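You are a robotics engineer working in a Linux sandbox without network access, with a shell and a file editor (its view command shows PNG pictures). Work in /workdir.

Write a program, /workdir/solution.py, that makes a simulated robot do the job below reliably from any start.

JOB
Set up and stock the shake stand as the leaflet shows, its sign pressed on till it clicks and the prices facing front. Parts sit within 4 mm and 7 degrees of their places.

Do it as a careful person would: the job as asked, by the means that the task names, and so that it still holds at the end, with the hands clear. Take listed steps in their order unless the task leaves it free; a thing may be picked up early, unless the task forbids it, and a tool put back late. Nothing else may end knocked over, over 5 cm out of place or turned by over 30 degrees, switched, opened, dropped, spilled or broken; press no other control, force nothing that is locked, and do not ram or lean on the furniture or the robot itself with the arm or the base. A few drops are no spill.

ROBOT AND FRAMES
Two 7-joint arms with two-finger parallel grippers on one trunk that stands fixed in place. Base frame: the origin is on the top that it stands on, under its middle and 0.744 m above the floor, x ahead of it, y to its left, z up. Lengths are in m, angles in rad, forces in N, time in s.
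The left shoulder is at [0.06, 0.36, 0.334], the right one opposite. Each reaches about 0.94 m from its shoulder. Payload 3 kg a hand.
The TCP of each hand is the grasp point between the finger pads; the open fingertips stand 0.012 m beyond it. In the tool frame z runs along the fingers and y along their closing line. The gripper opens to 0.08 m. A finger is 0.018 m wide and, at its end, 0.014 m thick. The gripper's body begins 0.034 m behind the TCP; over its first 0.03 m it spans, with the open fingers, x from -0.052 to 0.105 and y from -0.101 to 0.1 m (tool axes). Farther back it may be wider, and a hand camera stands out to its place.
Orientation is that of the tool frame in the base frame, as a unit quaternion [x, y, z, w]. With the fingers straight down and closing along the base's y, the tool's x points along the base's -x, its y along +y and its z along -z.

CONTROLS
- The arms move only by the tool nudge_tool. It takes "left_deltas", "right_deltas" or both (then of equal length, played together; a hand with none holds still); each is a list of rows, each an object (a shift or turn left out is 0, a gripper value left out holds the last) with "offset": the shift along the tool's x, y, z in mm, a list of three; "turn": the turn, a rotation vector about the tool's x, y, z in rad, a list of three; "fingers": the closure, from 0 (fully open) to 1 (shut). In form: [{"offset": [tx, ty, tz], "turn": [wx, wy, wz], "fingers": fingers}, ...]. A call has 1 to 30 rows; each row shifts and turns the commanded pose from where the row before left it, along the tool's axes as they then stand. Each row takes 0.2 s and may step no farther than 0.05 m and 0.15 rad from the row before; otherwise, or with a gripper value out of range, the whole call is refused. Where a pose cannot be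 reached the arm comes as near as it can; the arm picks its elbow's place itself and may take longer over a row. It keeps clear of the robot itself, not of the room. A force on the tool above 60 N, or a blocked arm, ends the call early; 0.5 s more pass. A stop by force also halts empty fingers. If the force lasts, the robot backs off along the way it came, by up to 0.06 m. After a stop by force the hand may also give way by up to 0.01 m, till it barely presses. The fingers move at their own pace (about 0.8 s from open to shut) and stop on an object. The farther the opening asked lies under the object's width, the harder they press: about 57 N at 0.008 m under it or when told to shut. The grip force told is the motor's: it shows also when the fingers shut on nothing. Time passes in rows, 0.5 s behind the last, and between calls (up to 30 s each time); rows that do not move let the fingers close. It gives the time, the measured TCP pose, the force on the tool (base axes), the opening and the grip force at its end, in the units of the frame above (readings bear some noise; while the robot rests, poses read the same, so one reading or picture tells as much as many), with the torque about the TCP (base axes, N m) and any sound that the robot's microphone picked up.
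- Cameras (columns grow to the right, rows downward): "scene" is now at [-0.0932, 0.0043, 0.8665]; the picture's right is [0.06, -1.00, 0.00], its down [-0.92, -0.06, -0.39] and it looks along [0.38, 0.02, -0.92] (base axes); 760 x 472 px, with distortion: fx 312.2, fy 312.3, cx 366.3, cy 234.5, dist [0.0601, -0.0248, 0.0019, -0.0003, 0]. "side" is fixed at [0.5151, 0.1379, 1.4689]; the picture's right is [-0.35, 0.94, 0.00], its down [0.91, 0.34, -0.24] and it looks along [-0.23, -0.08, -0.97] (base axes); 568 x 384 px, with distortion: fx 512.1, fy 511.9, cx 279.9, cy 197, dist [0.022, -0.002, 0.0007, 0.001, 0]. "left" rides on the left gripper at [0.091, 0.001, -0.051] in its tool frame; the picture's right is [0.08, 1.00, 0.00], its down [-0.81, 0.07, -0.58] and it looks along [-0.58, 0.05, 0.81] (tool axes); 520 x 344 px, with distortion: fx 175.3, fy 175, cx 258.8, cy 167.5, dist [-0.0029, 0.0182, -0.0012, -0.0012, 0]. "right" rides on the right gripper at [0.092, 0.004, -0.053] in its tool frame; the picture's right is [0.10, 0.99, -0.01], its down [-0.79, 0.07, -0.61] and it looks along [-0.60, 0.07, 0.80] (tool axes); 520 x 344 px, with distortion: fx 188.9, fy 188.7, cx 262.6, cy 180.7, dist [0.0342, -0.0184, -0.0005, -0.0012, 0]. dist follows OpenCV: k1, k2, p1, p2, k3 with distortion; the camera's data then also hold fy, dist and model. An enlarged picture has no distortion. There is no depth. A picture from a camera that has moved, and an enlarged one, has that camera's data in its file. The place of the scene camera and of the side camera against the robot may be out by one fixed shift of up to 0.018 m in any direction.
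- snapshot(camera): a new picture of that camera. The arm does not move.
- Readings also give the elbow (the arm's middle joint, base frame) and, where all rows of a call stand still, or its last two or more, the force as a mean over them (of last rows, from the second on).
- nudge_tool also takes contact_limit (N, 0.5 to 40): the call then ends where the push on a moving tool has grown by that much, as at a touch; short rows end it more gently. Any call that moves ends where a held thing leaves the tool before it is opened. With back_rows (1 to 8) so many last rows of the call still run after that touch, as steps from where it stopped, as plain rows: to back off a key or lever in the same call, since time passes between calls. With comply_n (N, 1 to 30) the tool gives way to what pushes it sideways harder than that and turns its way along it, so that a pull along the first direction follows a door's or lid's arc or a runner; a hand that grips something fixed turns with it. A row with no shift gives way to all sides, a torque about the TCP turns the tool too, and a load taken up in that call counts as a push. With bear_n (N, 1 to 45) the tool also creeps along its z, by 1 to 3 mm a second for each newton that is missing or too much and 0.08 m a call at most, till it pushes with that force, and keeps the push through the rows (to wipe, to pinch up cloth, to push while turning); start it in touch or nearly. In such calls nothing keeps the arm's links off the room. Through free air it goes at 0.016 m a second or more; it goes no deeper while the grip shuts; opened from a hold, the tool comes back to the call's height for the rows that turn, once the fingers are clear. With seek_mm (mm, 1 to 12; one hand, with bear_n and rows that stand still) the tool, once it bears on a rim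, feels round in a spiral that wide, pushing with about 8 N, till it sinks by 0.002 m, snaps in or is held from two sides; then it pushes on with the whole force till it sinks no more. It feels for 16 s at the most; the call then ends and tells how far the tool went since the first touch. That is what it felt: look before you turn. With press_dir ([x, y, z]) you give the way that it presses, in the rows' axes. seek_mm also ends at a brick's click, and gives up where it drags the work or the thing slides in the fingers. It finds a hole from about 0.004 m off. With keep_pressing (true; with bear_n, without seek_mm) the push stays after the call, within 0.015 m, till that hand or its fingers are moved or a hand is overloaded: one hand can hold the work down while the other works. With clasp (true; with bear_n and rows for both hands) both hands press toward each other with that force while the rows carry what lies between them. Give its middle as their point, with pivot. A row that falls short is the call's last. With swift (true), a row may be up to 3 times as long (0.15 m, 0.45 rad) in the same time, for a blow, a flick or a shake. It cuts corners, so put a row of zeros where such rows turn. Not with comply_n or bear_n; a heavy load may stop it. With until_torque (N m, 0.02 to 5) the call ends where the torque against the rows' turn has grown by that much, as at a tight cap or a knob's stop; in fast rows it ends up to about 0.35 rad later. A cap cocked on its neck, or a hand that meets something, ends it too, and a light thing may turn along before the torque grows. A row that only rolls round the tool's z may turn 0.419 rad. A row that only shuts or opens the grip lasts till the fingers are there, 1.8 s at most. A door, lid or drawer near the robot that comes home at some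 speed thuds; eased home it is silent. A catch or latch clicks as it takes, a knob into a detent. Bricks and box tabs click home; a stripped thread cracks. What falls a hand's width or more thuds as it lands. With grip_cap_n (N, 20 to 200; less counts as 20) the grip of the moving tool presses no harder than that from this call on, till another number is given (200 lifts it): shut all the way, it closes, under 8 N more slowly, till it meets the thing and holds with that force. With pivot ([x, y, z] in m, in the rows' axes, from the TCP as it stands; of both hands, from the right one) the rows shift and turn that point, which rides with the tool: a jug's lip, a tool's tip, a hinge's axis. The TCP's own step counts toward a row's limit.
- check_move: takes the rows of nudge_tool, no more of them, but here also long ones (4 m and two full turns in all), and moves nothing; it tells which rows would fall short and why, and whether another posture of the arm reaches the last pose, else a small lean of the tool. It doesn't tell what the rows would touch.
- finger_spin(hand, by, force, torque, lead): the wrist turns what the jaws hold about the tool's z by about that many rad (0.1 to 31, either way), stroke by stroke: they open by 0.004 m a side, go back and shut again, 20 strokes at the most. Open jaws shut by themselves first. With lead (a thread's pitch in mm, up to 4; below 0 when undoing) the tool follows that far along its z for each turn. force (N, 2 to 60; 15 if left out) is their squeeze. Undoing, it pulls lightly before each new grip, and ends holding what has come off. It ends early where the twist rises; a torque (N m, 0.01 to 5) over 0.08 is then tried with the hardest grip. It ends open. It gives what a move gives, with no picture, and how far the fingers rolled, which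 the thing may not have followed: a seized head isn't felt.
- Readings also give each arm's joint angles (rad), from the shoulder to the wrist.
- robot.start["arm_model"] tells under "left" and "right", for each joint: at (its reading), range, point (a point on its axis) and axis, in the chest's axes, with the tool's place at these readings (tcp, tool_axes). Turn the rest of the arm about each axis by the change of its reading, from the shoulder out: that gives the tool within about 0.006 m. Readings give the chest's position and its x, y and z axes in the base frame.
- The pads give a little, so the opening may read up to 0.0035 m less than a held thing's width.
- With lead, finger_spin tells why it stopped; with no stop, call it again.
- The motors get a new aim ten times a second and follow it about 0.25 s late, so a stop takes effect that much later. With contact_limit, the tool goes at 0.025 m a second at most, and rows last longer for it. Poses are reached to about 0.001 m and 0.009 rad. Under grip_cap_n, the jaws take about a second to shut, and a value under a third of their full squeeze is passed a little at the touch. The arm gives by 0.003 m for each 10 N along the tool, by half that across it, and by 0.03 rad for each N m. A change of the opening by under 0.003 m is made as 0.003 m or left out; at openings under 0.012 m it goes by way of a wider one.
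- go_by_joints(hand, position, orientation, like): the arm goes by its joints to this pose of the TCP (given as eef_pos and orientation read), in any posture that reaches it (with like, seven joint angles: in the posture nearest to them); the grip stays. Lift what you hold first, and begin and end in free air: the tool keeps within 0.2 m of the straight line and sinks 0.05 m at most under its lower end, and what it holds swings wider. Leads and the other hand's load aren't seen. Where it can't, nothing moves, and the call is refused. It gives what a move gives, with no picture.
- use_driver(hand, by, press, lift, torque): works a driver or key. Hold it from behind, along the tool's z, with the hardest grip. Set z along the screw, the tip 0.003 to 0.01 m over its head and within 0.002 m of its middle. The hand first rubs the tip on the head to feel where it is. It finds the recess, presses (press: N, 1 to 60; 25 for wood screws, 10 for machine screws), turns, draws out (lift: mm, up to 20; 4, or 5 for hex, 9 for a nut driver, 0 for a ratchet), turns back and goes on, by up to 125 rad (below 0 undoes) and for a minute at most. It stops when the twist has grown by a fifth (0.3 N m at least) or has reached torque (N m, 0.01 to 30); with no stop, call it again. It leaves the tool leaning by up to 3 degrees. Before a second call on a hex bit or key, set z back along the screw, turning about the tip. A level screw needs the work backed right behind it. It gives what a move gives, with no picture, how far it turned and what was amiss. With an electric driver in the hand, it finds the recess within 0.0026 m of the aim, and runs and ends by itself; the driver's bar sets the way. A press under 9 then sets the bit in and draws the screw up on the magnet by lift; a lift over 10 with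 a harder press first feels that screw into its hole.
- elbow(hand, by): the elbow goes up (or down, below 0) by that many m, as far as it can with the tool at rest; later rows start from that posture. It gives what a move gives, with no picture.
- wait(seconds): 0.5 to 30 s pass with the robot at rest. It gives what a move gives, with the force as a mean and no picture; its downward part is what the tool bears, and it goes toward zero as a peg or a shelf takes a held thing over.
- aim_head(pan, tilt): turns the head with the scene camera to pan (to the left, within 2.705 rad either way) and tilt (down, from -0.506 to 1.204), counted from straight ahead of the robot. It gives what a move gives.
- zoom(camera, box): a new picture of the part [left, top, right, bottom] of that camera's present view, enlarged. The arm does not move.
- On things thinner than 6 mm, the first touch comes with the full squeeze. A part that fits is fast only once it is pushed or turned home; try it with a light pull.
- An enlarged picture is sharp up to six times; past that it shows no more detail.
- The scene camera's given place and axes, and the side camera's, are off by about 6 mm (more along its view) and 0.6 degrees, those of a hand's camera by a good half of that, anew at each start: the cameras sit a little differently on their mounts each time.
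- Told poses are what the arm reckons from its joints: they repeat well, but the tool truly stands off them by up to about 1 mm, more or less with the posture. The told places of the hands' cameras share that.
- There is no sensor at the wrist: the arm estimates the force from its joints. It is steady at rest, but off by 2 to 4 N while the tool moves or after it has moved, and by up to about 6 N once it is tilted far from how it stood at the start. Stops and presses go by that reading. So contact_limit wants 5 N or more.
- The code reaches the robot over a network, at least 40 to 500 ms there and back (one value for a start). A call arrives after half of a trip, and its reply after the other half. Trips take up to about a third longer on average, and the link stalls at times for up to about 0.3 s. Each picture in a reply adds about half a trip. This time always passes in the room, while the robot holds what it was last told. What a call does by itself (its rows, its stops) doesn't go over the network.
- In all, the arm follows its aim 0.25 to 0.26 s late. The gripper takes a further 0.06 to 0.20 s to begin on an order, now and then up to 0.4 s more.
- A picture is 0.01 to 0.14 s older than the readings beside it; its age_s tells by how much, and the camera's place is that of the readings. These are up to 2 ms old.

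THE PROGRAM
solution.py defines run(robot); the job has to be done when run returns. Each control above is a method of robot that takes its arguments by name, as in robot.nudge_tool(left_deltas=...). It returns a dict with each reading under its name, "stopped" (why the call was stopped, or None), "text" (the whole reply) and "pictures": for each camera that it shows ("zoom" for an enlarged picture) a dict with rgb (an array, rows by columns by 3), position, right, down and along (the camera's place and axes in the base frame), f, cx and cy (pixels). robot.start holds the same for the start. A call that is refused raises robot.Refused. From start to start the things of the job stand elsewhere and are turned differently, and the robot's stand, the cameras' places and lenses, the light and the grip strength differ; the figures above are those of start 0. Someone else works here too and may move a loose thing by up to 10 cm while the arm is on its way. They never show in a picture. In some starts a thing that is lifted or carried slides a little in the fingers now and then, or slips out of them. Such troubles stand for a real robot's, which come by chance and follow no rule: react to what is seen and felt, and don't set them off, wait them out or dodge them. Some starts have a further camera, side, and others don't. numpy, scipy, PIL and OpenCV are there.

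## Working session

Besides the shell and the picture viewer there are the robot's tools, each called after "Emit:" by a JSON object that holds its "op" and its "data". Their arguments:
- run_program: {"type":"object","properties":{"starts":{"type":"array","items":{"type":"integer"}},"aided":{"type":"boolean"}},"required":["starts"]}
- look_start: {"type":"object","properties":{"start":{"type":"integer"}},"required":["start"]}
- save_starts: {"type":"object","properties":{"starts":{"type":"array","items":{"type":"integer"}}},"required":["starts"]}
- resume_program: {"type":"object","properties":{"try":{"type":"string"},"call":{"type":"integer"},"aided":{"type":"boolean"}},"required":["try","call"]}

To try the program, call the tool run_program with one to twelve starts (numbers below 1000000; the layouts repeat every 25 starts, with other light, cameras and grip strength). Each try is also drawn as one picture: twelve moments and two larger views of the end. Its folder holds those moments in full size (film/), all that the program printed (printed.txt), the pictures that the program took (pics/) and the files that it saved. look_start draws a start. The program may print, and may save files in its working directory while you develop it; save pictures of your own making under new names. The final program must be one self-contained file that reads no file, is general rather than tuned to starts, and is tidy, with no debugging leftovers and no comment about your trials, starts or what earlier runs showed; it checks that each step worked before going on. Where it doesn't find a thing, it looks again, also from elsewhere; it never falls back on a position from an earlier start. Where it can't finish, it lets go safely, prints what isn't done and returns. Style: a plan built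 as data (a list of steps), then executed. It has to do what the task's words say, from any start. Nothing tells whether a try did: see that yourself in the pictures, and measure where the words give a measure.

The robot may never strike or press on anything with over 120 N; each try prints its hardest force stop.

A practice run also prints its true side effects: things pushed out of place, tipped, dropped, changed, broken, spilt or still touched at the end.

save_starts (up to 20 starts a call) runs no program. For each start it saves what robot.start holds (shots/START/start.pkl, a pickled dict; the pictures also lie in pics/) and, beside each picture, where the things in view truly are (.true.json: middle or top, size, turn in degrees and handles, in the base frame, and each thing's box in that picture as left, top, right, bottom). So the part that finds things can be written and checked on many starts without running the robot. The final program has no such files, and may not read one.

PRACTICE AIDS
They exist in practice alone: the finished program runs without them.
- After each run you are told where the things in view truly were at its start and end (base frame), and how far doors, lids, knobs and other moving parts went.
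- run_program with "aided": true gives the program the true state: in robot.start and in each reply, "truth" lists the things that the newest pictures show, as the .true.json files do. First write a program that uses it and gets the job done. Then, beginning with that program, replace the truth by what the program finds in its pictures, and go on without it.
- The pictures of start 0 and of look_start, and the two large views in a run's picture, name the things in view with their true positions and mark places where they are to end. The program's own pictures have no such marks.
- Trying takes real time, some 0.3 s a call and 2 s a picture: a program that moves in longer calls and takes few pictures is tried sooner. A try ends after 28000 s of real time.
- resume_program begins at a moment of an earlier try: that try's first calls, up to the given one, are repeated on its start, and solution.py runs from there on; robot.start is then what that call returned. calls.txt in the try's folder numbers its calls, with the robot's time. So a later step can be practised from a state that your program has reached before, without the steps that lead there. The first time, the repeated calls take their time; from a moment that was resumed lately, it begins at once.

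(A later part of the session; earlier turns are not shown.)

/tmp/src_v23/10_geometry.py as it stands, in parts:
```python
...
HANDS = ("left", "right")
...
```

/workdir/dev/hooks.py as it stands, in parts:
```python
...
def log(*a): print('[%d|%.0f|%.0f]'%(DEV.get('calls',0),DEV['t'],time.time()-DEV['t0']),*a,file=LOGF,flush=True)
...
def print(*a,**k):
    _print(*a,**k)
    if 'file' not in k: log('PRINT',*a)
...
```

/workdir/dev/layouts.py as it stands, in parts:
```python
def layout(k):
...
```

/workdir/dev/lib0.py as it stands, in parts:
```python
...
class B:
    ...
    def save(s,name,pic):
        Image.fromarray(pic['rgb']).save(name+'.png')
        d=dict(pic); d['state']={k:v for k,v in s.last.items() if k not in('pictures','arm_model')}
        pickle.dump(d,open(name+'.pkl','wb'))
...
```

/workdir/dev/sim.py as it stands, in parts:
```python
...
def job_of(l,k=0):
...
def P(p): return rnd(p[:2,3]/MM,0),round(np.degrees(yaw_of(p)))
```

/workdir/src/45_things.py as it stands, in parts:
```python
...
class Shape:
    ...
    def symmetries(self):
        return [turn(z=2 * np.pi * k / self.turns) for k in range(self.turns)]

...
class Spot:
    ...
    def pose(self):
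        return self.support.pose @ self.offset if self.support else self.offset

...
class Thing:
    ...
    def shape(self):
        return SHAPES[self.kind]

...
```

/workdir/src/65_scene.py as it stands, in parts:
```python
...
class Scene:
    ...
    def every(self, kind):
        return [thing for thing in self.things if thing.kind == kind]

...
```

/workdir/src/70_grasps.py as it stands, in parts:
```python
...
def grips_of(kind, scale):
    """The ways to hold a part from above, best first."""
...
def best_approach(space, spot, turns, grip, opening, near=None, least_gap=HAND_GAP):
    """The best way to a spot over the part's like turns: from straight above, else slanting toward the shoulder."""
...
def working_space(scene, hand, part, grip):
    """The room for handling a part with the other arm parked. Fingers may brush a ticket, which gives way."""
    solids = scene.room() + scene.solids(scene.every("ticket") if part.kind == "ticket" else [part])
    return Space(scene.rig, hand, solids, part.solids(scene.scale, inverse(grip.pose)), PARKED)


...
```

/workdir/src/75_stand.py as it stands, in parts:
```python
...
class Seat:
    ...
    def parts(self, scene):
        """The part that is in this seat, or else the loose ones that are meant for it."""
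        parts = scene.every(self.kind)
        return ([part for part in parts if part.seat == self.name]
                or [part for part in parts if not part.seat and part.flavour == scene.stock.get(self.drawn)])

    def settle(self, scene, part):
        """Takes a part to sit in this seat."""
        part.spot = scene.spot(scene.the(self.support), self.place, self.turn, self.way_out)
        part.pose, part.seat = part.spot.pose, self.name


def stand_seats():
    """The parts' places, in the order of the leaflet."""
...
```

Emit:
{"op": "run_program", "data": {"starts": [4,7,8,9], "aided": true}}

```text
start 4: the program ran to its end; ended at 1003 s after 540 calls; force stops 0; side effects: none; picture: runs/026_start4/film.png
truly, at the start (base frame, m): stand base middle [0.185, 0.041, 0.017], turned -91.0 degrees; punched back panel middle [0.308, 0.352, 0.074], turned -107.0 degrees; lane divider middle [0.298, 0.496, 0.028], turned 73.0 degrees; lane divider middle [0.221, 0.238, 0.028], turned 73.0 degrees; price ticket middle [0.207, 0.383, 0.02], turned 73.0 degrees; shake bottle middle [0.458, 0.138, 0.055], turned 89.0 degrees; shake bottle middle [0.326, -0.208, 0.055], turned 3.0 degrees; price ticket middle [0.185, 0.311, 0.02], turned 73.0 degrees; shake bottle middle [0.104, -0.137, 0.055], turned 63.0 degrees; shake bottle middle [0.424, -0.206, 0.055], turned 102.0 degrees; price ticket middle [0.228, 0.455, 0.02], turned 73.0 degrees; shake bottle middle [0.387, -0.096, 0.055], turned -83.0 degrees; shake bottle middle [0.538, 0.151, 0.055], turned -94.0 degrees; header sign middle [0.264, 0.366, 0.028], turned 73.0 degrees; stand leaflet middle [0.62, -0.242, 0.125], turned -87.0 degrees; calculator middle [0.575, 0.53, 0.003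], turned -76.0 degrees
truly, at the end (base frame, m): stand base middle [0.274, 0.038, 0.017], turned -91.0 degrees; punched back panel middle [0.345, 0.037, 0.082], turned -91.0 degrees; lane divider middle [0.276, 0.009, 0.036], turned 89.0 degrees; lane divider middle [0.277, 0.068, 0.036], turned -91.0 degrees; price ticket middle [0.203, 0.1, 0.028], turned -91.0 degrees; shake bottle middle [0.307, 0.099, 0.069], turned -31.0 degrees; shake bottle middle [0.252, 0.1, 0.069], turned -177.0 degrees; price ticket middle [0.202, 0.04, 0.028], turned -91.0 degrees; shake bottle middle [0.251, 0.038, 0.069], turned 123.0 degrees; shake bottle middle [0.306, 0.039, 0.069], turned -48.0 degrees; price ticket middle [0.201, -0.021, 0.028], turned -91.0 degrees; shake bottle middle [0.249, -0.021, 0.069], turned 37.0 degrees; shake bottle middle [0.303, -0.023, 0.069], turned -95.0 degrees; header sign middle [0.345, 0.037, 0.176], turned 89.0 degrees; purple-collared spray head middle [0.354, 0.833, 0.092], turned -89.0 degrees; orange-collared spray head middle [0.424, 0.834, 0.092], turned -89.0 degrees
truly, parts that move: stapler arm turns from 0 (shut) to 9 (open) degrees: -0 at the start, -0 to -0 on the way, -0 at the end
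The stand is set up and stocked.

start 7: the program ran to its end; ended at 1248 s after 607 calls; force stops 0; side effects: none; picture: runs/026_start7/film.png
truly, at the start (base frame, m): stand base middle [0.289, 0.181, 0.021], turned -88.0 degrees; punched back panel middle [0.419, 0.474, 0.077], turned -97.0 degrees; lane divider middle [0.384, 0.614, 0.032], turned 83.0 degrees; lane divider middle [0.352, 0.346, 0.032], turned 83.0 degrees; price ticket middle [0.313, 0.487, 0.024], turned 83.0 degrees; shake bottle middle [0.305, 0.023, 0.059], turned -52.0 degrees; shake bottle middle [0.446, 0.059, 0.059], turned 51.0 degrees; price ticket middle [0.304, 0.413, 0.024], turned 83.0 degrees; shake bottle middle [0.368, -0.088, 0.059], turned 153.0 degrees; shake bottle middle [0.308, -0.249, 0.059], turned -114.0 degrees; price ticket middle [0.323, 0.561, 0.024], turned 83.0 degrees; shake bottle middle [0.074, -0.067, 0.059], turned -95.0 degrees; shake bottle middle [0.162, 0.077, 0.059], turned -128.0 degrees; header sign middle [0.373, 0.48, 0.032], turned 83.0 degrees; slotted block middle [0.368, 0.48, 0.006], turned -97.0 degrees; stand leaflet middle [0.6, -0.151, 0.129], turned -86.0 degrees
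truly, at the end (base frame, m): stand base middle [0.327, 0.166, 0.021], turned -61.0 degrees; punched back panel middle [0.39, 0.199, 0.086], turned -61.0 degrees; lane divider middle [0.315, 0.193, 0.04], turned 119.0 degrees; lane divider middle [0.344, 0.14, 0.04], turned 119.0 degrees; price ticket middle [0.235, 0.183, 0.032], turned -61.0 degrees; shake bottle middle [0.279, 0.206, 0.073], turned -28.0 degrees; shake bottle middle [0.326, 0.234, 0.073], turned 47.0 degrees; price ticket middle [0.264, 0.132, 0.032], turned -61.0 degrees; shake bottle middle [0.355, 0.18, 0.073], turned -178.0 degrees; shake bottle middle [0.308, 0.154, 0.073], turned -145.0 degrees; price ticket middle [0.293, 0.078, 0.032], turned -61.0 degrees; shake bottle middle [0.336, 0.102, 0.073], turned 167.0 degrees; shake bottle middle [0.384, 0.128, 0.073], turned -152.0 degrees; header sign middle [0.39, 0.199, 0.18], turned 119.0 degrees; yellow-collared spray head middle [0.205, 0.896, 0.096], turned -86.0 degrees; orange-collared spray head middle [0.345, 0.906, 0.096], turned -86.0 degrees
truly, parts that move: stapler arm turns from 0 (shut) to 9 (open) degrees: -0 at the start, -0 to -0 on the way, -0 at the end
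stand the back panel in the base: the panel is no longer where it was
stand the back panel in the base: the panel is no longer where it was
The stand is set up and stocked.

start 8: the program ran to its end; ended at 990 s after 527 calls; force stops 0; side effects: none; picture: runs/026_start8/film.png
truly, at the start (base frame, m): stand base middle [0.372, 0.088, 0.018], turned 111.0 degrees; punched back panel middle [0.322, 0.372, 0.073], turned -89.0 degrees; lane divider middle [0.271, 0.501, 0.029], turned 91.0 degrees; lane divider middle [0.274, 0.241, 0.029], turned 91.0 degrees; price ticket middle [0.22, 0.37, 0.021], turned 91.0 degrees; shake bottle middle [0.081, 0.077, 0.055], turned -60.0 degrees; shake bottle middle [0.216, -0.263, 0.055], turned -36.0 degrees; price ticket middle [0.221, 0.298, 0.021], turned -89.0 degrees; shake bottle middle [0.348, -0.151, 0.055], turned -172.0 degrees; shake bottle middle [0.319, -0.232, 0.055], turned -75.0 degrees; price ticket middle [0.219, 0.443, 0.021], turned 91.0 degrees; shake bottle middle [0.181, -0.121, 0.055], turned 11.0 degrees; shake bottle middle [0.198, 0.155, 0.055], turned 77.0 degrees; header sign middle [0.277, 0.371, 0.029], turned 91.0 degrees; stand leaflet middle [0.629, -0.128, 0.134], turned -84.0 degrees; slotted block middle [0.273, 0.371, 0.004], turned -89.0 degrees
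truly, at the end (base frame, m): stand base middle [0.372, 0.088, 0.018], turned 111.0 degrees; punched back panel middle [0.308, 0.063, 0.081], turned -69.0 degrees; lane divider middle [0.38, 0.06, 0.036], turned 111.0 degrees; lane divider middle [0.36, 0.113, 0.036], turned 111.0 degrees; price ticket middle [0.457, 0.058, 0.029], turned 111.0 degrees; shake bottle middle [0.417, 0.041, 0.068], turned -129.0 degrees; shake bottle middle [0.366, 0.023, 0.068], turned -75.0 degrees; price ticket middle [0.437, 0.112, 0.029], turned 111.0 degrees; shake bottle middle [0.347, 0.078, 0.068], turned -151.0 degrees; shake bottle middle [0.393, 0.096, 0.068], turned -54.0 degrees; price ticket middle [0.415, 0.166, 0.029], turned 111.0 degrees; shake bottle middle [0.326, 0.132, 0.068], turned 62.0 degrees; shake bottle middle [0.373, 0.148, 0.068], turned 98.0 degrees; header sign middle [0.308, 0.063, 0.171], turned -69.0 degrees; yellow-collared spray head middle [0.226, 0.855, 0.094], turned -85.0 degrees
truly, parts that move: stapler arm turns from 0 (shut) to 9 (open) degrees: -0 at the start, -0 to -0 on the way, -0 at the end
The stand is set up and stocked.

start 9: the program ran to its end; ended at 1073 s after 509 calls; force stops 0; side effects: none; picture: runs/026_start9/film.png
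truly, at the start (base frame, m): stand base middle [0.281, 0.098, 0.014], turned -125.0 degrees; punched back panel middle [0.356, 0.39, 0.069], turned -89.0 degrees; lane divider middle [0.304, 0.52, 0.025], turned 91.0 degrees; lane divider middle [0.308, 0.258, 0.025], turned 91.0 degrees; price ticket middle [0.253, 0.388, 0.017], turned 91.0 degrees; shake bottle middle [0.352, -0.11, 0.051], turned -148.0 degrees; shake bottle middle [0.269, -0.128, 0.051], turned -152.0 degrees; price ticket middle [0.254, 0.315, 0.017], turned 91.0 degrees; shake bottle middle [0.13, -0.077, 0.051], turned 160.0 degrees; shake bottle middle [0.35, -0.226, 0.051], turned 82.0 degrees; price ticket middle [0.252, 0.461, 0.017], turned 91.0 degrees; shake bottle middle [0.448, -0.262, 0.051], turned 92.0 degrees; shake bottle middle [0.353, -0.378, 0.051], turned -115.0 degrees; header sign middle [0.311, 0.389, 0.025], turned 91.0 degrees; stand leaflet middle [0.609, -0.273, 0.126], turned -92.0 degrees; stapler arm middle [0.632, -0.625, 0.029], turned to -0.0 degrees (shut 0.0, open 9.0)
truly, at the end (base frame, m): stand base middle [0.296, 0.079, 0.014], turned -114.0 degrees; punched back panel middle [0.36, 0.051, 0.077], turned 67.0 degrees; lane divider middle [0.287, 0.051, 0.033], turned -113.0 degrees; lane divider middle [0.31, 0.105, 0.033], turned 66.0 degrees; price ticket middle [0.256, 0.161, 0.025], turned -114.0 degrees; shake bottle middle [0.347, 0.119, 0.065], turned -51.0 degrees; shake bottle middle [0.296, 0.142, 0.065], turned 4.0 degrees; price ticket middle [0.233, 0.107, 0.025], turned -114.0 degrees; shake bottle middle [0.274, 0.089, 0.065], turned 136.0 degrees; shake bottle middle [0.322, 0.068, 0.065], turned 118.0 degrees; price ticket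 middle [0.209, 0.053, 0.025], turned -113.0 degrees; shake bottle middle [0.298, 0.014, 0.065], turned 99.0 degrees; shake bottle middle [0.25, 0.036, 0.065], turned 102.0 degrees; header sign middle [0.36, 0.051, 0.168], turned -113.0 degrees; purple-collared spray head middle [0.371, 0.816, 0.09], turned -90.0 degrees; orange-collared spray head middle [0.441, 0.816, 0.09], turned -90.0 degrees
truly, parts that move: stapler arm turns from 0 (shut) to 9 (open) degrees: -0 at the start, -0 to -0 on the way, -0 at the end
The stand is set up and stocked.
```

```bash
cd /workdir && cat > /tmp/q.py <<'EOF'
exec(open('/workdir/dev/sim.py').read())
l=layout(11);print(l['flips'])
job=job_of(l,11);sc=job.scene;seats=stand_seats()
for s in seats[:10]: s.settle(sc,s.parts(sc)[0])
for p in sc.every('ticket'):
  print(P(p.pose),p.flavour)
  for h in HANDS:
    o=[]
    for g in grips_of('ticket',sc.scale):
        sp=working_space(sc,h,p,g)
        a=best_approach(sp,p.spot,p.shape.symmetries(),g,g.opening)
        if a: o.append((round(np.degrees(np.arcsin(g.pose[1,2]))),int(np.sign(g.pose[0,1])),round(float(a.cost),1)))
    print('  ',h,sorted(dict((x[:2],x) for x in o[::-1]).values()))
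EOF
python /tmp/q.py
```

```text
[False, False, False]
([193.0, 421.0], 82) 1
   left [(35, -1, 5.7), (40, 1, 3.4), (45, 1, 2.8), (50, 1, 1.9), (55, 1, 2.0), (60, 1, 1.8)]
   right []
([182.0, 344.0], 82) 0
   left []
   right []
([172.0, 266.0], 82) 2
   left [(45, 1, 2.6), (50, 1, 2.0), (55, 1, 2.0), (60, 1, 1.9)]
   right [(45, 1, 2.0), (50, 1, 2.0), (55, 1, 2.2), (60, 1, 2.1)]
```

```bash
cd /workdir && cp -r src /tmp/src_v24; cat > dev/odd.sh <<'EOF'
#!/bin/sh
# unusual log lines
for r in "$@"; do echo "## $r"; grep -v "sits -> False -\|measure panel \[\]\|measure sign \[\]" $r/log.txt | grep "False\|PRINT\|HOLD\|SHOVE\|REFUSED\| ! \| ? \|VIA\|CRASH\|shift_to" | grep -v "snap$" | cut -c1-${W:-170}; done
EOF
chmod +x dev/odd.sh; dev/odd.sh runs/026_*; python - <<'EOF'
from PIL import Image
im=Image.open('/workdir/runs/026_start8/film.png');print(im.size);w,h=im.size;im.crop((0,int(h*0.58),w,h)).save('/workdir/v/a.png')
EOF
```

```text
## runs/026_start4
[77|137|128]   measure ticket [19] False 0.23/0.00 moved [-0.4, -0.1, 0.0] [0.0, 0.0, 0.0] TRUE [-1.2, -0.8, 0.3] yaw -0.4 tilt 0
[78|137|129]   measure ticket [20] False 0.31/0.09 moved [-0.2, -0.1, -0.0] [0.0, -0.0, 0.0] TRUE [-1.2, -0.4, 0.3] yaw -0.4 tilt 0
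[79|137|129]   measure ticket [21] False 0.23/0.00 moved [0.2, -0.1, 0.0] [0.0, 0.0, 0.0] TRUE [-0.8, -0.9, 0.3] yaw -0.4 tilt 0
[87|144|414] next_move -> left ticket 1 cost 3.10 grip 1.49 ('VIA', ([283.0, 428.0, -1.0], 73))
[87|144|418] shove SHOVE base
[99|194|450] shift_to -> [-1.6, 1.7, 0.5] [-0.5, 0.5, -0.05] [0.2, -0.0, -0.0]
[106|204|513] next_move -> left ticket 1 cost 3.10 grip 1.49 ('VIA', ([283.0, 428.0, -1.0], 73))
[123|263|561] measure_hold HOLD
[158|332|645]    REFUSED go_by_joints was refused: it found no way there; nothing moved left [-0.054, 0.15, -0.382, 2.733, -2.677, -0.428, 0.405] [0.324, -0.219, -0.143, 
[167|347|665]    ! nudge_tool stopped in row 6 (left hand): touch None
[168|348|667]    ! nudge_tool stopped in row 2 (left hand): touch None
[173|356|678]    ! nudge_tool stopped in row 2 (left hand): touch None
[173|356|678] shift_to -> [0.3, -0.4, 1.6] [0.19, 0.08, -0.28] [0.4, -1.6, 1.4]
[222|448|773]    REFUSED go_by_joints was refused: it found no way there; nothing moved left [-0.309, 0.129, -0.552, 2.733, -2.349, -0.318, 1.239] [0.265, -0.188, -0.134,
[376|748|1056] next_move -> left ticket 1 cost 3.04 grip 1.49 ('VIA', ([284.0, 428.0, -1.0], 73))
[471|917|1203]    ! nudge_tool stopped in row 4 (left hand): touch None
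[472|918|1205]    ! nudge_tool stopped in row 2 (left hand): touch None
[472|918|1205] lower -> False left [0.3, -0.3, 7.8] open 0.045 F [0.3, -0.2, -0.1]
[474|921|1208] measure_hold HOLD
[489|942|1231]    ! nudge_tool stopped in row 4 (left hand): touch None
[490|943|1233]    ! nudge_tool stopped in row 2 (left hand): touch None
[490|943|1233] lower -> False left [0.8, -0.5, 8.9] open 0.045 F [-0.5, 0.3, 0.7]
[495|951|1242]    ! nudge_tool stopped in row 4 (left hand): touch None
[496|952|1244]    ! nudge_tool stopped in row 2 (left hand): touch None
[496|952|1244] lower -> False left [-0.1, -0.6, 8.4] open 0.045 F [-0.4, -0.5, -1.0]
[540|1003|1299] PRINT The stand is set up and stocked.
## runs/026_start7
[111|211|329] next_move -> left divider None cost 3.92 grip 1.73 ('VIA', ([386.0, 614.0, 2.0], -7))
[111|211|377] shove SHOVE base
[123|267|411]    ! nudge_tool stopped in row 2 (right hand): touch None
[123|267|411] shift_to -> [-4.5, 1.8, 0.5] [0.01, 0.14, -1.29] [-7.5, -5.2, 0.6]
[124|269|413]    ? t: 268.8 | left_eef_pos: [0.2318, 0.8023, 0.4499] | left_orientation: [-0.566, 0.824, 0.01, 0.017] | left_contact_force: [0.5, 0.4, -0.6] | left_mean f
[135|320|502]   measure panel [32] False 0.65/0.10 moved [2.9, 0.3, -0.1] [3.4, -0.0, -0.1] TRUE [0.9, -4.3, 0.1] yaw 0.1 tilt 3
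[135|320|502] PRINT stand the back panel in the base: the panel is no longer where it was
[196|437|599]   measure panel [48] False 0.66/0.14 moved [2.3, 0.3, -0.0] [3.4, -0.0, -0.0] TRUE [0.8, -4.5, 0.1] yaw 0.1 tilt 3
[196|437|599] PRINT stand the back panel in the base: the panel is no longer where it was
[300|630|786]    ! nudge_tool stopped in row 2 (left hand): touch None
[300|630|786] shift_to -> [-0.3, 0.1, 0.7] [-0.05, 0.01, 0.12] [0.2, 0.7, 1.6]
[323|682|843]    REFUSED go_by_joints was refused: it found no way there; nothing moved left [-0.316, -0.271, 1.007, 2.656, 0.066, -0.122, -1.086] [0.988, 0.128, 0.255, 2
[324|682|844]    REFUSED go_by_joints was refused: it found no way there; nothing moved left [-0.316, -0.271, 1.007, 2.656, 0.066, -0.122, -1.086] [0.336, -0.072, 0.631, 
[348|738|904]    ? t: 738.5 | left_eef_pos: [0.3317, 0.3493, 0.0857] | left_orientation: [0.062, 0.983, -0.012, 0.171] | left_contact_force: [-0.5, -0.4, -0.6] | left_mom
[349|738|925]    REFUSED go_by_joints was refused: it found no way there; nothing moved left [0.696, 0.009, -0.574, 2.824, 2.876, 0.035, -2.88] [-0.551, -0.486, 0.105, 2.
[354|757|938]    REFUSED go_by_joints was refused: it found no way there; nothing moved left [-0.356, -0.614, 0.571, 1.859, 1.908, -0.209, -1.344] [-0.308, -0.654, 1.032,
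[405|866|1053]    ! nudge_tool stopped in row 4 (right hand): touch None
[467|987|1167] measure_hold HOLD
[494|1044|1224]    REFUSED go_by_joints was refused: it found no way there; nothing moved left [0.59, -0.271, 0.801, 2.356, 0.471, 1.265, -2.52] [0.015, -0.682, 0.894, 2.
[499|1054|1236] measure_hold HOLD
[532|1123|1319]    ! nudge_tool stopped in row 4 (left hand): touch None
[550|1157|1354]    REFUSED go_by_joints was refused: it found no way there; nothing moved left [0.745, -0.339, -0.464, 2.641, 0.991, 0.22, -2.101] [1.504, -0.652, -0.552,
[551|1157|1355]    REFUSED go_by_joints was refused: it found no way there; nothing moved left [0.745, -0.339, -0.464, 2.641, 0.991, 0.22, -2.101] [1.124, -0.495, -0.508,
[554|1160|1359]    REFUSED go_by_joints was refused: it found no way there; nothing moved left [1.051, -0.478, -0.447, 2.559, 1.646, -0.026, -1.454] [1.504, -0.652, -0.55
[607|1248|1456] PRINT The stand is set up and stocked.
## runs/026_start8
[77|160|143]   measure ticket [19] False 0.37/0.25 moved [-0.7, 1.4, -0.1] [-0.0, 0.0, 0.1] TRUE [-0.2, 0.3, -0.1] yaw 0.3 tilt 0
[78|160|144]   measure ticket [20] False 0.32/0.15 moved [0.4, 1.0, -0.1] [-0.0, 0.0, 0.1] TRUE [0.6, 0.4, -0.1] yaw 0.3 tilt 0
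[79|160|144]   measure ticket [21] False 0.39/0.30 moved [0.0, 1.1, -0.1] [-0.0, 0.0, 0.4] TRUE [0.5, 0.6, -0.1] yaw 0.3 tilt 0
[87|168|224] next_move -> left ticket 1 cost 2.76 grip 0.01 ('VIA', ([276.0, 435.0, 1.0], 91))
[87|168|240] next_move -> left ticket 0 cost 1.93 grip 1.00 ('VIA', ([276.0, 435.0, 1.0], 91))
[139|301|373]    ! nudge_tool stopped in row 6 (left hand): touch None
[144|308|382]    ! nudge_tool stopped in row 2 (left hand): touch None
[144|308|382] shift_to -> [0.7, -0.3, 1.8] [0.21, -0.02, 0.28] [0.0, -0.3, 0.9]
[194|396|478]    ! nudge_tool stopped in row 10 (left hand): touch None
[349|676|746] next_move -> left ticket 1 cost 2.74 grip 0.01 ('VIA', ([277.0, 435.0, 1.0], 91))
[391|767|840] next_move -> left ticket 0 cost 1.95 grip 1.00 ('VIA', ([276.0, 434.0, 1.0], 91))
[483|912|976] sits -> False [3.2, 0.0]
[483|912|976]   measure bottle [] False 0.00/0.00 moved [0.0, 0.0, 0.0] [0.0, 0.0, 0.0] TRUE [-0.5, 0.1, -0.4] yaw -5.9 tilt 0
[491|924|987] sits -> False [3.2, 0.0]
[491|924|987] shove SHOVE bottle
[505|954|1007] shift_to -> [0.4, 0.1, 3.0] [0.27, 0.22, -0.09] [0.7, -0.1, 0.1]
[527|990|1034] PRINT The stand is set up and stocked.
## runs/026_start9
[78|157|136]   measure ticket [19] False 0.00/0.00 moved [-0.5, 0.0, 0.0] [-0.0, -0.0, -0.0] TRUE [-0.8, 0.9, 0.2] yaw 0.3 tilt 0
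[79|157|137]   measure ticket [20] False 0.05/0.00 moved [-0.3, -0.0, 0.0] [0.0, 0.0, 0.0] TRUE [-0.5, 1.0, 0.2] yaw 0.3 tilt 0
[80|157|138]   measure ticket [21] False 0.00/0.00 moved [0.0, 0.0, 0.0] [0.0, 0.0, 0.0] TRUE [-0.2, 1.1, 0.2] yaw 0.3 tilt 0
[88|166|261] shove SHOVE base
[102|227|293] shift_to -> [-4.8, -1.9, 1.2] [-0.31, -0.37, -0.9] [-3.1, 1.2, 0.4]
[111|246|385] next_move -> left ticket 0 cost 1.70 grip 0.01 ('VIA', ([309.0, 452.0, -4.0], -89))
[158|368|488]    REFUSED go_by_joints was refused: it found no way there; nothing moved left [-0.007, 0.168, 0.22, 2.69, 2.559, -0.382, -0.792] [0.157, -0.154, 0.325, 2.6
[159|368|489]    REFUSED go_by_joints was refused: it found no way there; nothing moved left [-0.007, 0.168, 0.22, 2.69, 2.559, -0.382, -0.792] [0.075, 0.007, 0.273, 2.66
[172|389|514] shift_to -> [1.5, 1.1, 4.1] [-0.12, 0.33, 0.07] [0.7, -0.1, 1.5]
[224|493|617]    REFUSED go_by_joints was refused: it found no way there; nothing moved left [0.902, -0.695, 0.262, 2.89, 0.756, 0.433, -2.433] [1.442, 0.086, 0.132, 2.58
[226|496|621]    REFUSED go_by_joints was refused: it found no way there; nothing moved left [1.155, -0.304, 0.215, 2.737, 1.417, 0.066, -1.845] [1.442, 0.086, 0.132, 2.5
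[240|528|664]    REFUSED go_by_joints was refused: it found no way there; nothing moved left [0.3, -0.183, 0.059, 1.936, 1.791, -0.218, -1.421] [-0.584, -0.362, 0.051, 1.
[357|778|887]    REFUSED go_by_joints was refused: it found no way there; nothing moved left [0.876, -0.483, 0.065, 2.772, 0.031, 1.016, -0.03] [0.703, 1.079, 0.806, 1.14
[368|799|904]    REFUSED go_by_joints was refused: it found no way there; nothing moved left [0.717, 0.958, 0.855, 1.033, -0.651, 1.236, -3.283] [0.531, -0.493, 0.514, 2.
[406|876|981] next_move -> left ticket 0 cost 1.70 grip 0.01 ('VIA', ([309.0, 452.0, -4.0], -89))
[443|960|1048]    REFUSED go_by_joints was refused: it found no way there; nothing moved left [0.346, -0.129, 0.545, 2.264, 0.539, -0.377, -2.224] [0.369, -0.134, 0.611, 
[446|966|1056]    REFUSED go_by_joints was refused: it found no way there; nothing moved left [0.375, -0.134, 0.604, 2.525, -1.08, -0.328, -2.712] [0.392, -0.139, 0.677, 
[473|1017|1103]    REFUSED go_by_joints was refused: it found no way there; nothing moved left [0.852, -0.284, -0.45, 2.473, -1.082, 0.264, -0.546] [1.592, -0.608, -0.453
[475|1019|1105]    REFUSED go_by_joints was refused: it found no way there; nothing moved left [1.155, -0.431, -0.398, 2.283, -1.567, -0.105, -0.691] [1.592, -0.608, -0.4
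[478|1022|1109]    REFUSED go_by_joints was refused: it found no way there; nothing moved left [1.55, -0.595, -0.431, 2.112, -1.943, -0.452, -0.97] [1.378, -0.037, -0.414
[509|1073|1153] PRINT The stand is set up and stocked.
(1280, 1000)
```

View /workdir/v/a.png

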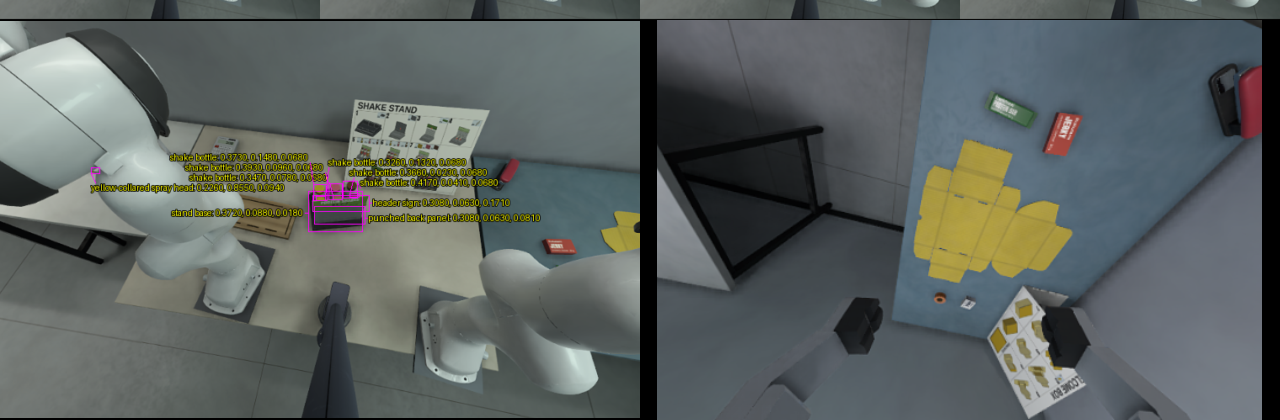

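```bash
cd /workdir && wc -l src/*.py dev/*.py && cat src/10_geometry.py src/20_arm.py
```

```text
    92 src/10_geometry.py
   128 src/20_arm.py
   130 src/30_solids.py
   125 src/40_views.py
   156 src/45_things.py
   140 src/47_fit.py
   100 src/48_find.py
   102 src/50_rig.py
   183 src/60_motion.py
   186 src/65_scene.py
   249 src/67_survey.py
   171 src/70_grasps.py
   112 src/75_stand.py
   190 src/80_handling.py
   164 src/90_plan.py
    93 dev/a1.py
    72 dev/a2.py
    11 dev/col1.py
    18 dev/e1.py
    21 dev/e10.py
    39 dev/e2.py
    42 dev/e3.py
    41 dev/e4.py
     8 dev/e5.py
    13 dev/e6.py
    32 dev/e7.py
    31 dev/e8.py
    12 dev/e9.py
     6 dev/ed.py
    10 dev/ev.py
    51 dev/fitbase.py
    11 dev/gaps.py
   101 dev/hooks.py
    24 dev/layouts.py
    26 dev/ld.py
    59 dev/lib0.py
    34 dev/lib1.py
     6 dev/off.py
    33 dev/sim.py
    25 dev/study.py
    35 dev/t1.py
     7 dev/t10.py
    22 dev/t11.py
    16 dev/t12.py
    16 dev/t13.py
     6 dev/t14.py
    24 dev/t15.py
     8 dev/t16.py
     8 dev/t17.py
    12 dev/t18.py
     3 dev/t19.py
    11 dev/t2.py
    34 dev/t20.py
    16 dev/t21.py
    16 dev/t22.py
     6 dev/t23.py
    18 dev/t24.py
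    24 dev/t25.py
     8 dev/t26.py
     7 dev/t3.py
    23 dev/t4.py
    14 dev/t5.py
     4 dev/t6.py
    10 dev/t7.py
    23 dev/t8.py
    23 dev/t9.py
    43 dev/tools.py
  3484 total
import itertools
from contextlib import suppress
from copy import copy, deepcopy
from dataclasses import dataclass, field, replace
from functools import cached_property

import cv2
import numpy as np
from scipy import ndimage
from scipy.optimize import linear_sum_assignment
from scipy.spatial.transform import Rotation

MM = 0.001
UP = np.array([0.0, 0.0, 1.0])
HANDS = ("left", "right")


class Trouble(Exception):
    """A step did not work out; the message says why."""


class Missing(Trouble):
    """A thing is not where it was last seen."""


class NoWay(Trouble):
    """An arm cannot get to where it is wanted."""


# ---------------------------------------------------------------------------
# Poses (4 x 4 matrices)
# ---------------------------------------------------------------------------

def shift(x=0.0, y=0.0, z=0.0):
    pose = np.eye(4)
    pose[:3, 3] = x, y, z
    return pose


def turn(x=0.0, y=0.0, z=0.0):
    pose = np.eye(4)
    pose[:3, :3] = cv2.Rodrigues(np.array([x, y, z], float))[0]
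    return pose


def inverse(pose):
    out = np.eye(4)
    out[:3, :3] = pose[:3, :3].T
    out[:3, 3] = -pose[:3, :3].T @ pose[:3, 3]
    return out


def apply(pose, points):
    return np.asarray(points, float) @ pose[:3, :3].T + pose[:3, 3]


def carried_points(poses, points):
    """The points as each of many poses carries them."""
    return points @ np.swapaxes(poses[:, :3, :3], 1, 2) + poses[:, None, :3, 3]


def rotation_vector(pose):
    return Rotation.from_matrix(pose[:3, :3]).as_rotvec()


def small_motion(values):
    """The pose of a shift (first three values) and a rotation vector."""
    return shift(*values[:3]) @ turn(*values[3:6])


def yaw_of(pose):
    return float(np.arctan2(pose[1, 0], pose[0, 0]))


def gap_between(a, b):
    """Distance and angle from pose a to pose b."""
    step = inverse(a) @ b
    return np.linalg.norm(step[:3, 3]), np.linalg.norm(rotation_vector(step))


def blend(a, b, share):
    pose = a @ turn(*(rotation_vector(inverse(a) @ b) * share))
    pose[:3, 3] = a[:3, 3] + (b[:3, 3] - a[:3, 3]) * share
    return pose


def unit(vector):
    vector = np.asarray(vector, float)
    return vector / np.maximum(np.linalg.norm(vector, axis=-1, keepdims=True), 1e-12)


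FINGERS_DOWN = turn(y=np.pi)


# ---------------------------------------------------------------------------
# Arm kinematics
# ---------------------------------------------------------------------------

LINK_A = (0, 0, 0, 0.0825, -0.0825, 0, 0.088)
LINK_D = (0, 0, 0.316, 0, 0.384, 0, 0)
LINK_TWIST = np.pi / 2 * np.array([0, -1, 1, 1, -1, 1, 1])
JOINT_SIGN = np.array([1, 1, 1, -1, 1, -1, 1])
JOINT_ZERO = np.array([0, 0, 0, 0, 0, np.pi, np.pi / 4])
JOINT_SLACK = 0.04
LEAN_BACK = 0.85
LAST_LINK_TO_TOOL = shift(z=0.207) @ turn(z=0.75 * np.pi)

# Balls that cover the links: link number, middle in the link's frame, radius (mm).
LINK_BALLS = np.array([
    (1, 0, -72, 0, 57), (1, 0, -30, 0, 60), (1, 0, -25, -70, 60),
    (2, 0, 0, 30, 60), (2, 0, 0, 72, 57), (2, 0, -70, 30, 60), (2, 0, -120, 0, 60),
    (2, 0, -170, 0, 60), (3, 0, 0, -100, 60), (3, 20, 20, -55, 55), (3, 82, 60, 0, 55),
    (3, 82, 20, 0, 55), (4, 0, 0, 20, 55), (4, 0, 0, 60, 55), (4, -60, 50, 20, 55),
    (4, -82, 95, 0, 58), (5, 0, 0, -255, 57), (5, 0, 0, -220, 57), (5, 0, 45, -180, 48),
    (5, 0, 75, -140, 33), (5, 0, 85, -105, 32), (5, 0, 88, -70, 34), (5, 0, 85, -40, 42),
    (5, 0, 80, 0, 52), (5, 0, 45, 0, 50), (6, 0, 0, 5, 50), (6, 45, 10, 0, 48),
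    (6, 88, 35, 0, 50), (6, 88, -10, 0, 47), (7, 0, 0, 62, 47), (7, 38, 38, 80, 25),
    (7, 52, 52, 84, 20)], float)


class Arm:
    """Kinematics of one arm. Joint angles are counted as the robot reads them."""

    def __init__(self, hand, start):
        model = start["arm_model"][hand]
        self.hand = hand
        self.low, self.high = np.array(model["range"]).T
        self.low[1] = max(self.low[1], -LEAN_BACK)
        self.shoulder = np.add(start["chest position"], model["point"][0])
        self.mirror = np.diag([1.0, np.sign(model["axis"][0][2]), 1.0, 1.0])
        self.root = shift(*self.shoulder) @ self.mirror
        self.tip = LAST_LINK_TO_TOOL @ self.mirror

    def frames(self, joints):
        """Frames of the seven links and of the tool: (postures, 8, 4, 4)."""
        angles = np.atleast_2d(joints) * JOINT_SIGN + JOINT_ZERO
        cos, sin = np.cos(angles), np.sin(angles)
        cos_t, sin_t = np.cos(LINK_TWIST), np.sin(LINK_TWIST)
        steps = np.zeros(angles.shape + (4, 4))
        steps[..., 0, 0], steps[..., 0, 1], steps[..., 0, 3] = cos, -sin, LINK_A
        steps[..., 1, 0], steps[..., 1, 1] = sin * cos_t, cos * cos_t
        steps[..., 2, 0], steps[..., 2, 1] = sin * sin_t, cos * sin_t
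        steps[..., 1, 2], steps[..., 1, 3] = -sin_t, -sin_t * LINK_D
        steps[..., 2, 2], steps[..., 2, 3] = cos_t, cos_t * LINK_D
        steps[..., 3, 3] = 1
        frames = np.empty((len(angles), 8, 4, 4))
        frame = self.root
        for link in range(7):
            frame = frames[:, link] = frame @ steps[:, link]
        frames[:, 7] = frame @ self.tip
        return frames

    def tool(self, joints):
        return self.frames(joints)[0, 7]

    @staticmethod
    def balls(frames):
        """Middles of LINK_BALLS for each posture."""
        own = frames[:, LINK_BALLS[:, 0].astype(int) - 1]
        return np.einsum("nbij,bj->nbi", own[..., :3, :3], LINK_BALLS[:, 1:4] * MM) + own[..., :3, 3]

    def slack(self, joints):
        """How far the tightest joint is from the end of its range."""
        return np.minimum(joints - self.low, self.high - joints).min(axis=-1)

    def postures(self, pose, count=96):
        """Postures that reach the pose, solved in closed form for many last-joint angles."""
        last = np.linalg.inv(self.root) @ pose @ np.linalg.inv(self.tip)
        q7 = np.tile(np.linspace(self.low[6], self.high[6], count) + JOINT_ZERO[6], 2)
        branch = np.repeat([1.0, -1.0], count)
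        x6 = np.outer(np.cos(q7), last[:3, 0]) - np.outer(np.sin(q7), last[:3, 1])
        y6 = np.broadcast_to(-last[:3, 2], x6.shape)
        wrist = last[:3, 3] - LINK_A[6] * x6
        a, upper, fore = LINK_A[3], LINK_D[2], LINK_D[4]
        long_a, long_b = np.hypot(a, upper), np.hypot(a, fore)
        with np.errstate(invalid="ignore"):
            inner = np.arccos((long_a ** 2 + long_b ** 2 - (wrist ** 2).sum(1)) / (2 * long_a * long_b))
            bend = np.pi + np.arctan2(a, upper) + np.arctan2(a, fore) - inner
            along = fore + upper * np.cos(bend) + a * np.sin(bend)
            on_x, on_y = (wrist * x6).sum(1), (wrist * y6).sum(1)
            q6 = np.arctan2(on_x, on_y) + branch * np.arccos(along / np.hypot(on_x, on_y))
        q6 = (q6 + 1) % (2 * np.pi) - 1
        z5 = np.sin(q6)[:, None] * x6 + np.cos(q6)[:, None] * y6
        x5 = np.cos(q6)[:, None] * x6 - np.sin(q6)[:, None] * y6
        across = a * np.cos(bend) - upper * np.sin(bend) - a
        x4 = (wrist - along[:, None] * z5) / across[:, None]
        q5 = np.arctan2((np.cross(x4, x5) * z5).sum(1), (x4 * x5).sum(1))
        z3 = np.cos(bend)[:, None] * z5 - np.sin(bend)[:, None] * x4
        x3 = np.sin(bend)[:, None] * z5 + np.cos(bend)[:, None] * x4
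        y3 = np.cross(z3, x3)
        found = []
        for side in (1, -1):
            q1 = np.arctan2(side * z3[:, 1], side * z3[:, 0])
            q2 = side * np.arccos(np.clip(z3[:, 2], -1, 1))
            q3 = np.arctan2(side * y3[:, 2], -side * x3[:, 2])
            found.append(np.stack([q1, q2, q3, -bend, q5, q6, q7], axis=1))
        joints = (np.concatenate(found) - JOINT_ZERO) * JOINT_SIGN
        joints = joints[np.isfinite(joints).all(axis=1)]
        return joints[self.slack(joints) > JOINT_SLACK]

    def follow(self, joints, pose):
        """The postures at a nearby pose that the least joint motion leads to, and which got there."""
        joints = np.array(np.atleast_2d(joints), float)
        free = np.ones(joints.shape, bool)
        for _ in range(10):
            frames = self.frames(joints)
            tool = frames[:, 7]
            twist = 0.5 * np.cross(tool[:, :3, :3], pose[:3, :3], axis=-2).sum(axis=-1)
            error = np.concatenate([pose[:3, 3] - tool[:, :3, 3], twist], axis=1)
            if np.abs(error).max() < 2e-4:
                break
            axes = frames[:, :7, :3, 2] * JOINT_SIGN[:, None] * self.mirror[1, 1]
            arms = tool[:, None, :3, 3] - frames[:, :7, :3, 3]
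            columns = np.concatenate([np.cross(axes, arms), axes], axis=2) * free[..., None]
            gram = columns.transpose(0, 2, 1) @ columns + 1e-5 * np.eye(6)
            step = (columns @ np.linalg.solve(gram, error[..., None]))[..., 0]
            joints += step / np.maximum(1, np.abs(step).max(axis=1, keepdims=True) / 0.25)
            within = np.clip(joints, self.low + JOINT_SLACK, self.high - JOINT_SLACK)
            joints, free = within, free & (within == joints)
        return joints, np.abs(error).max(axis=1) < 1e-3
```

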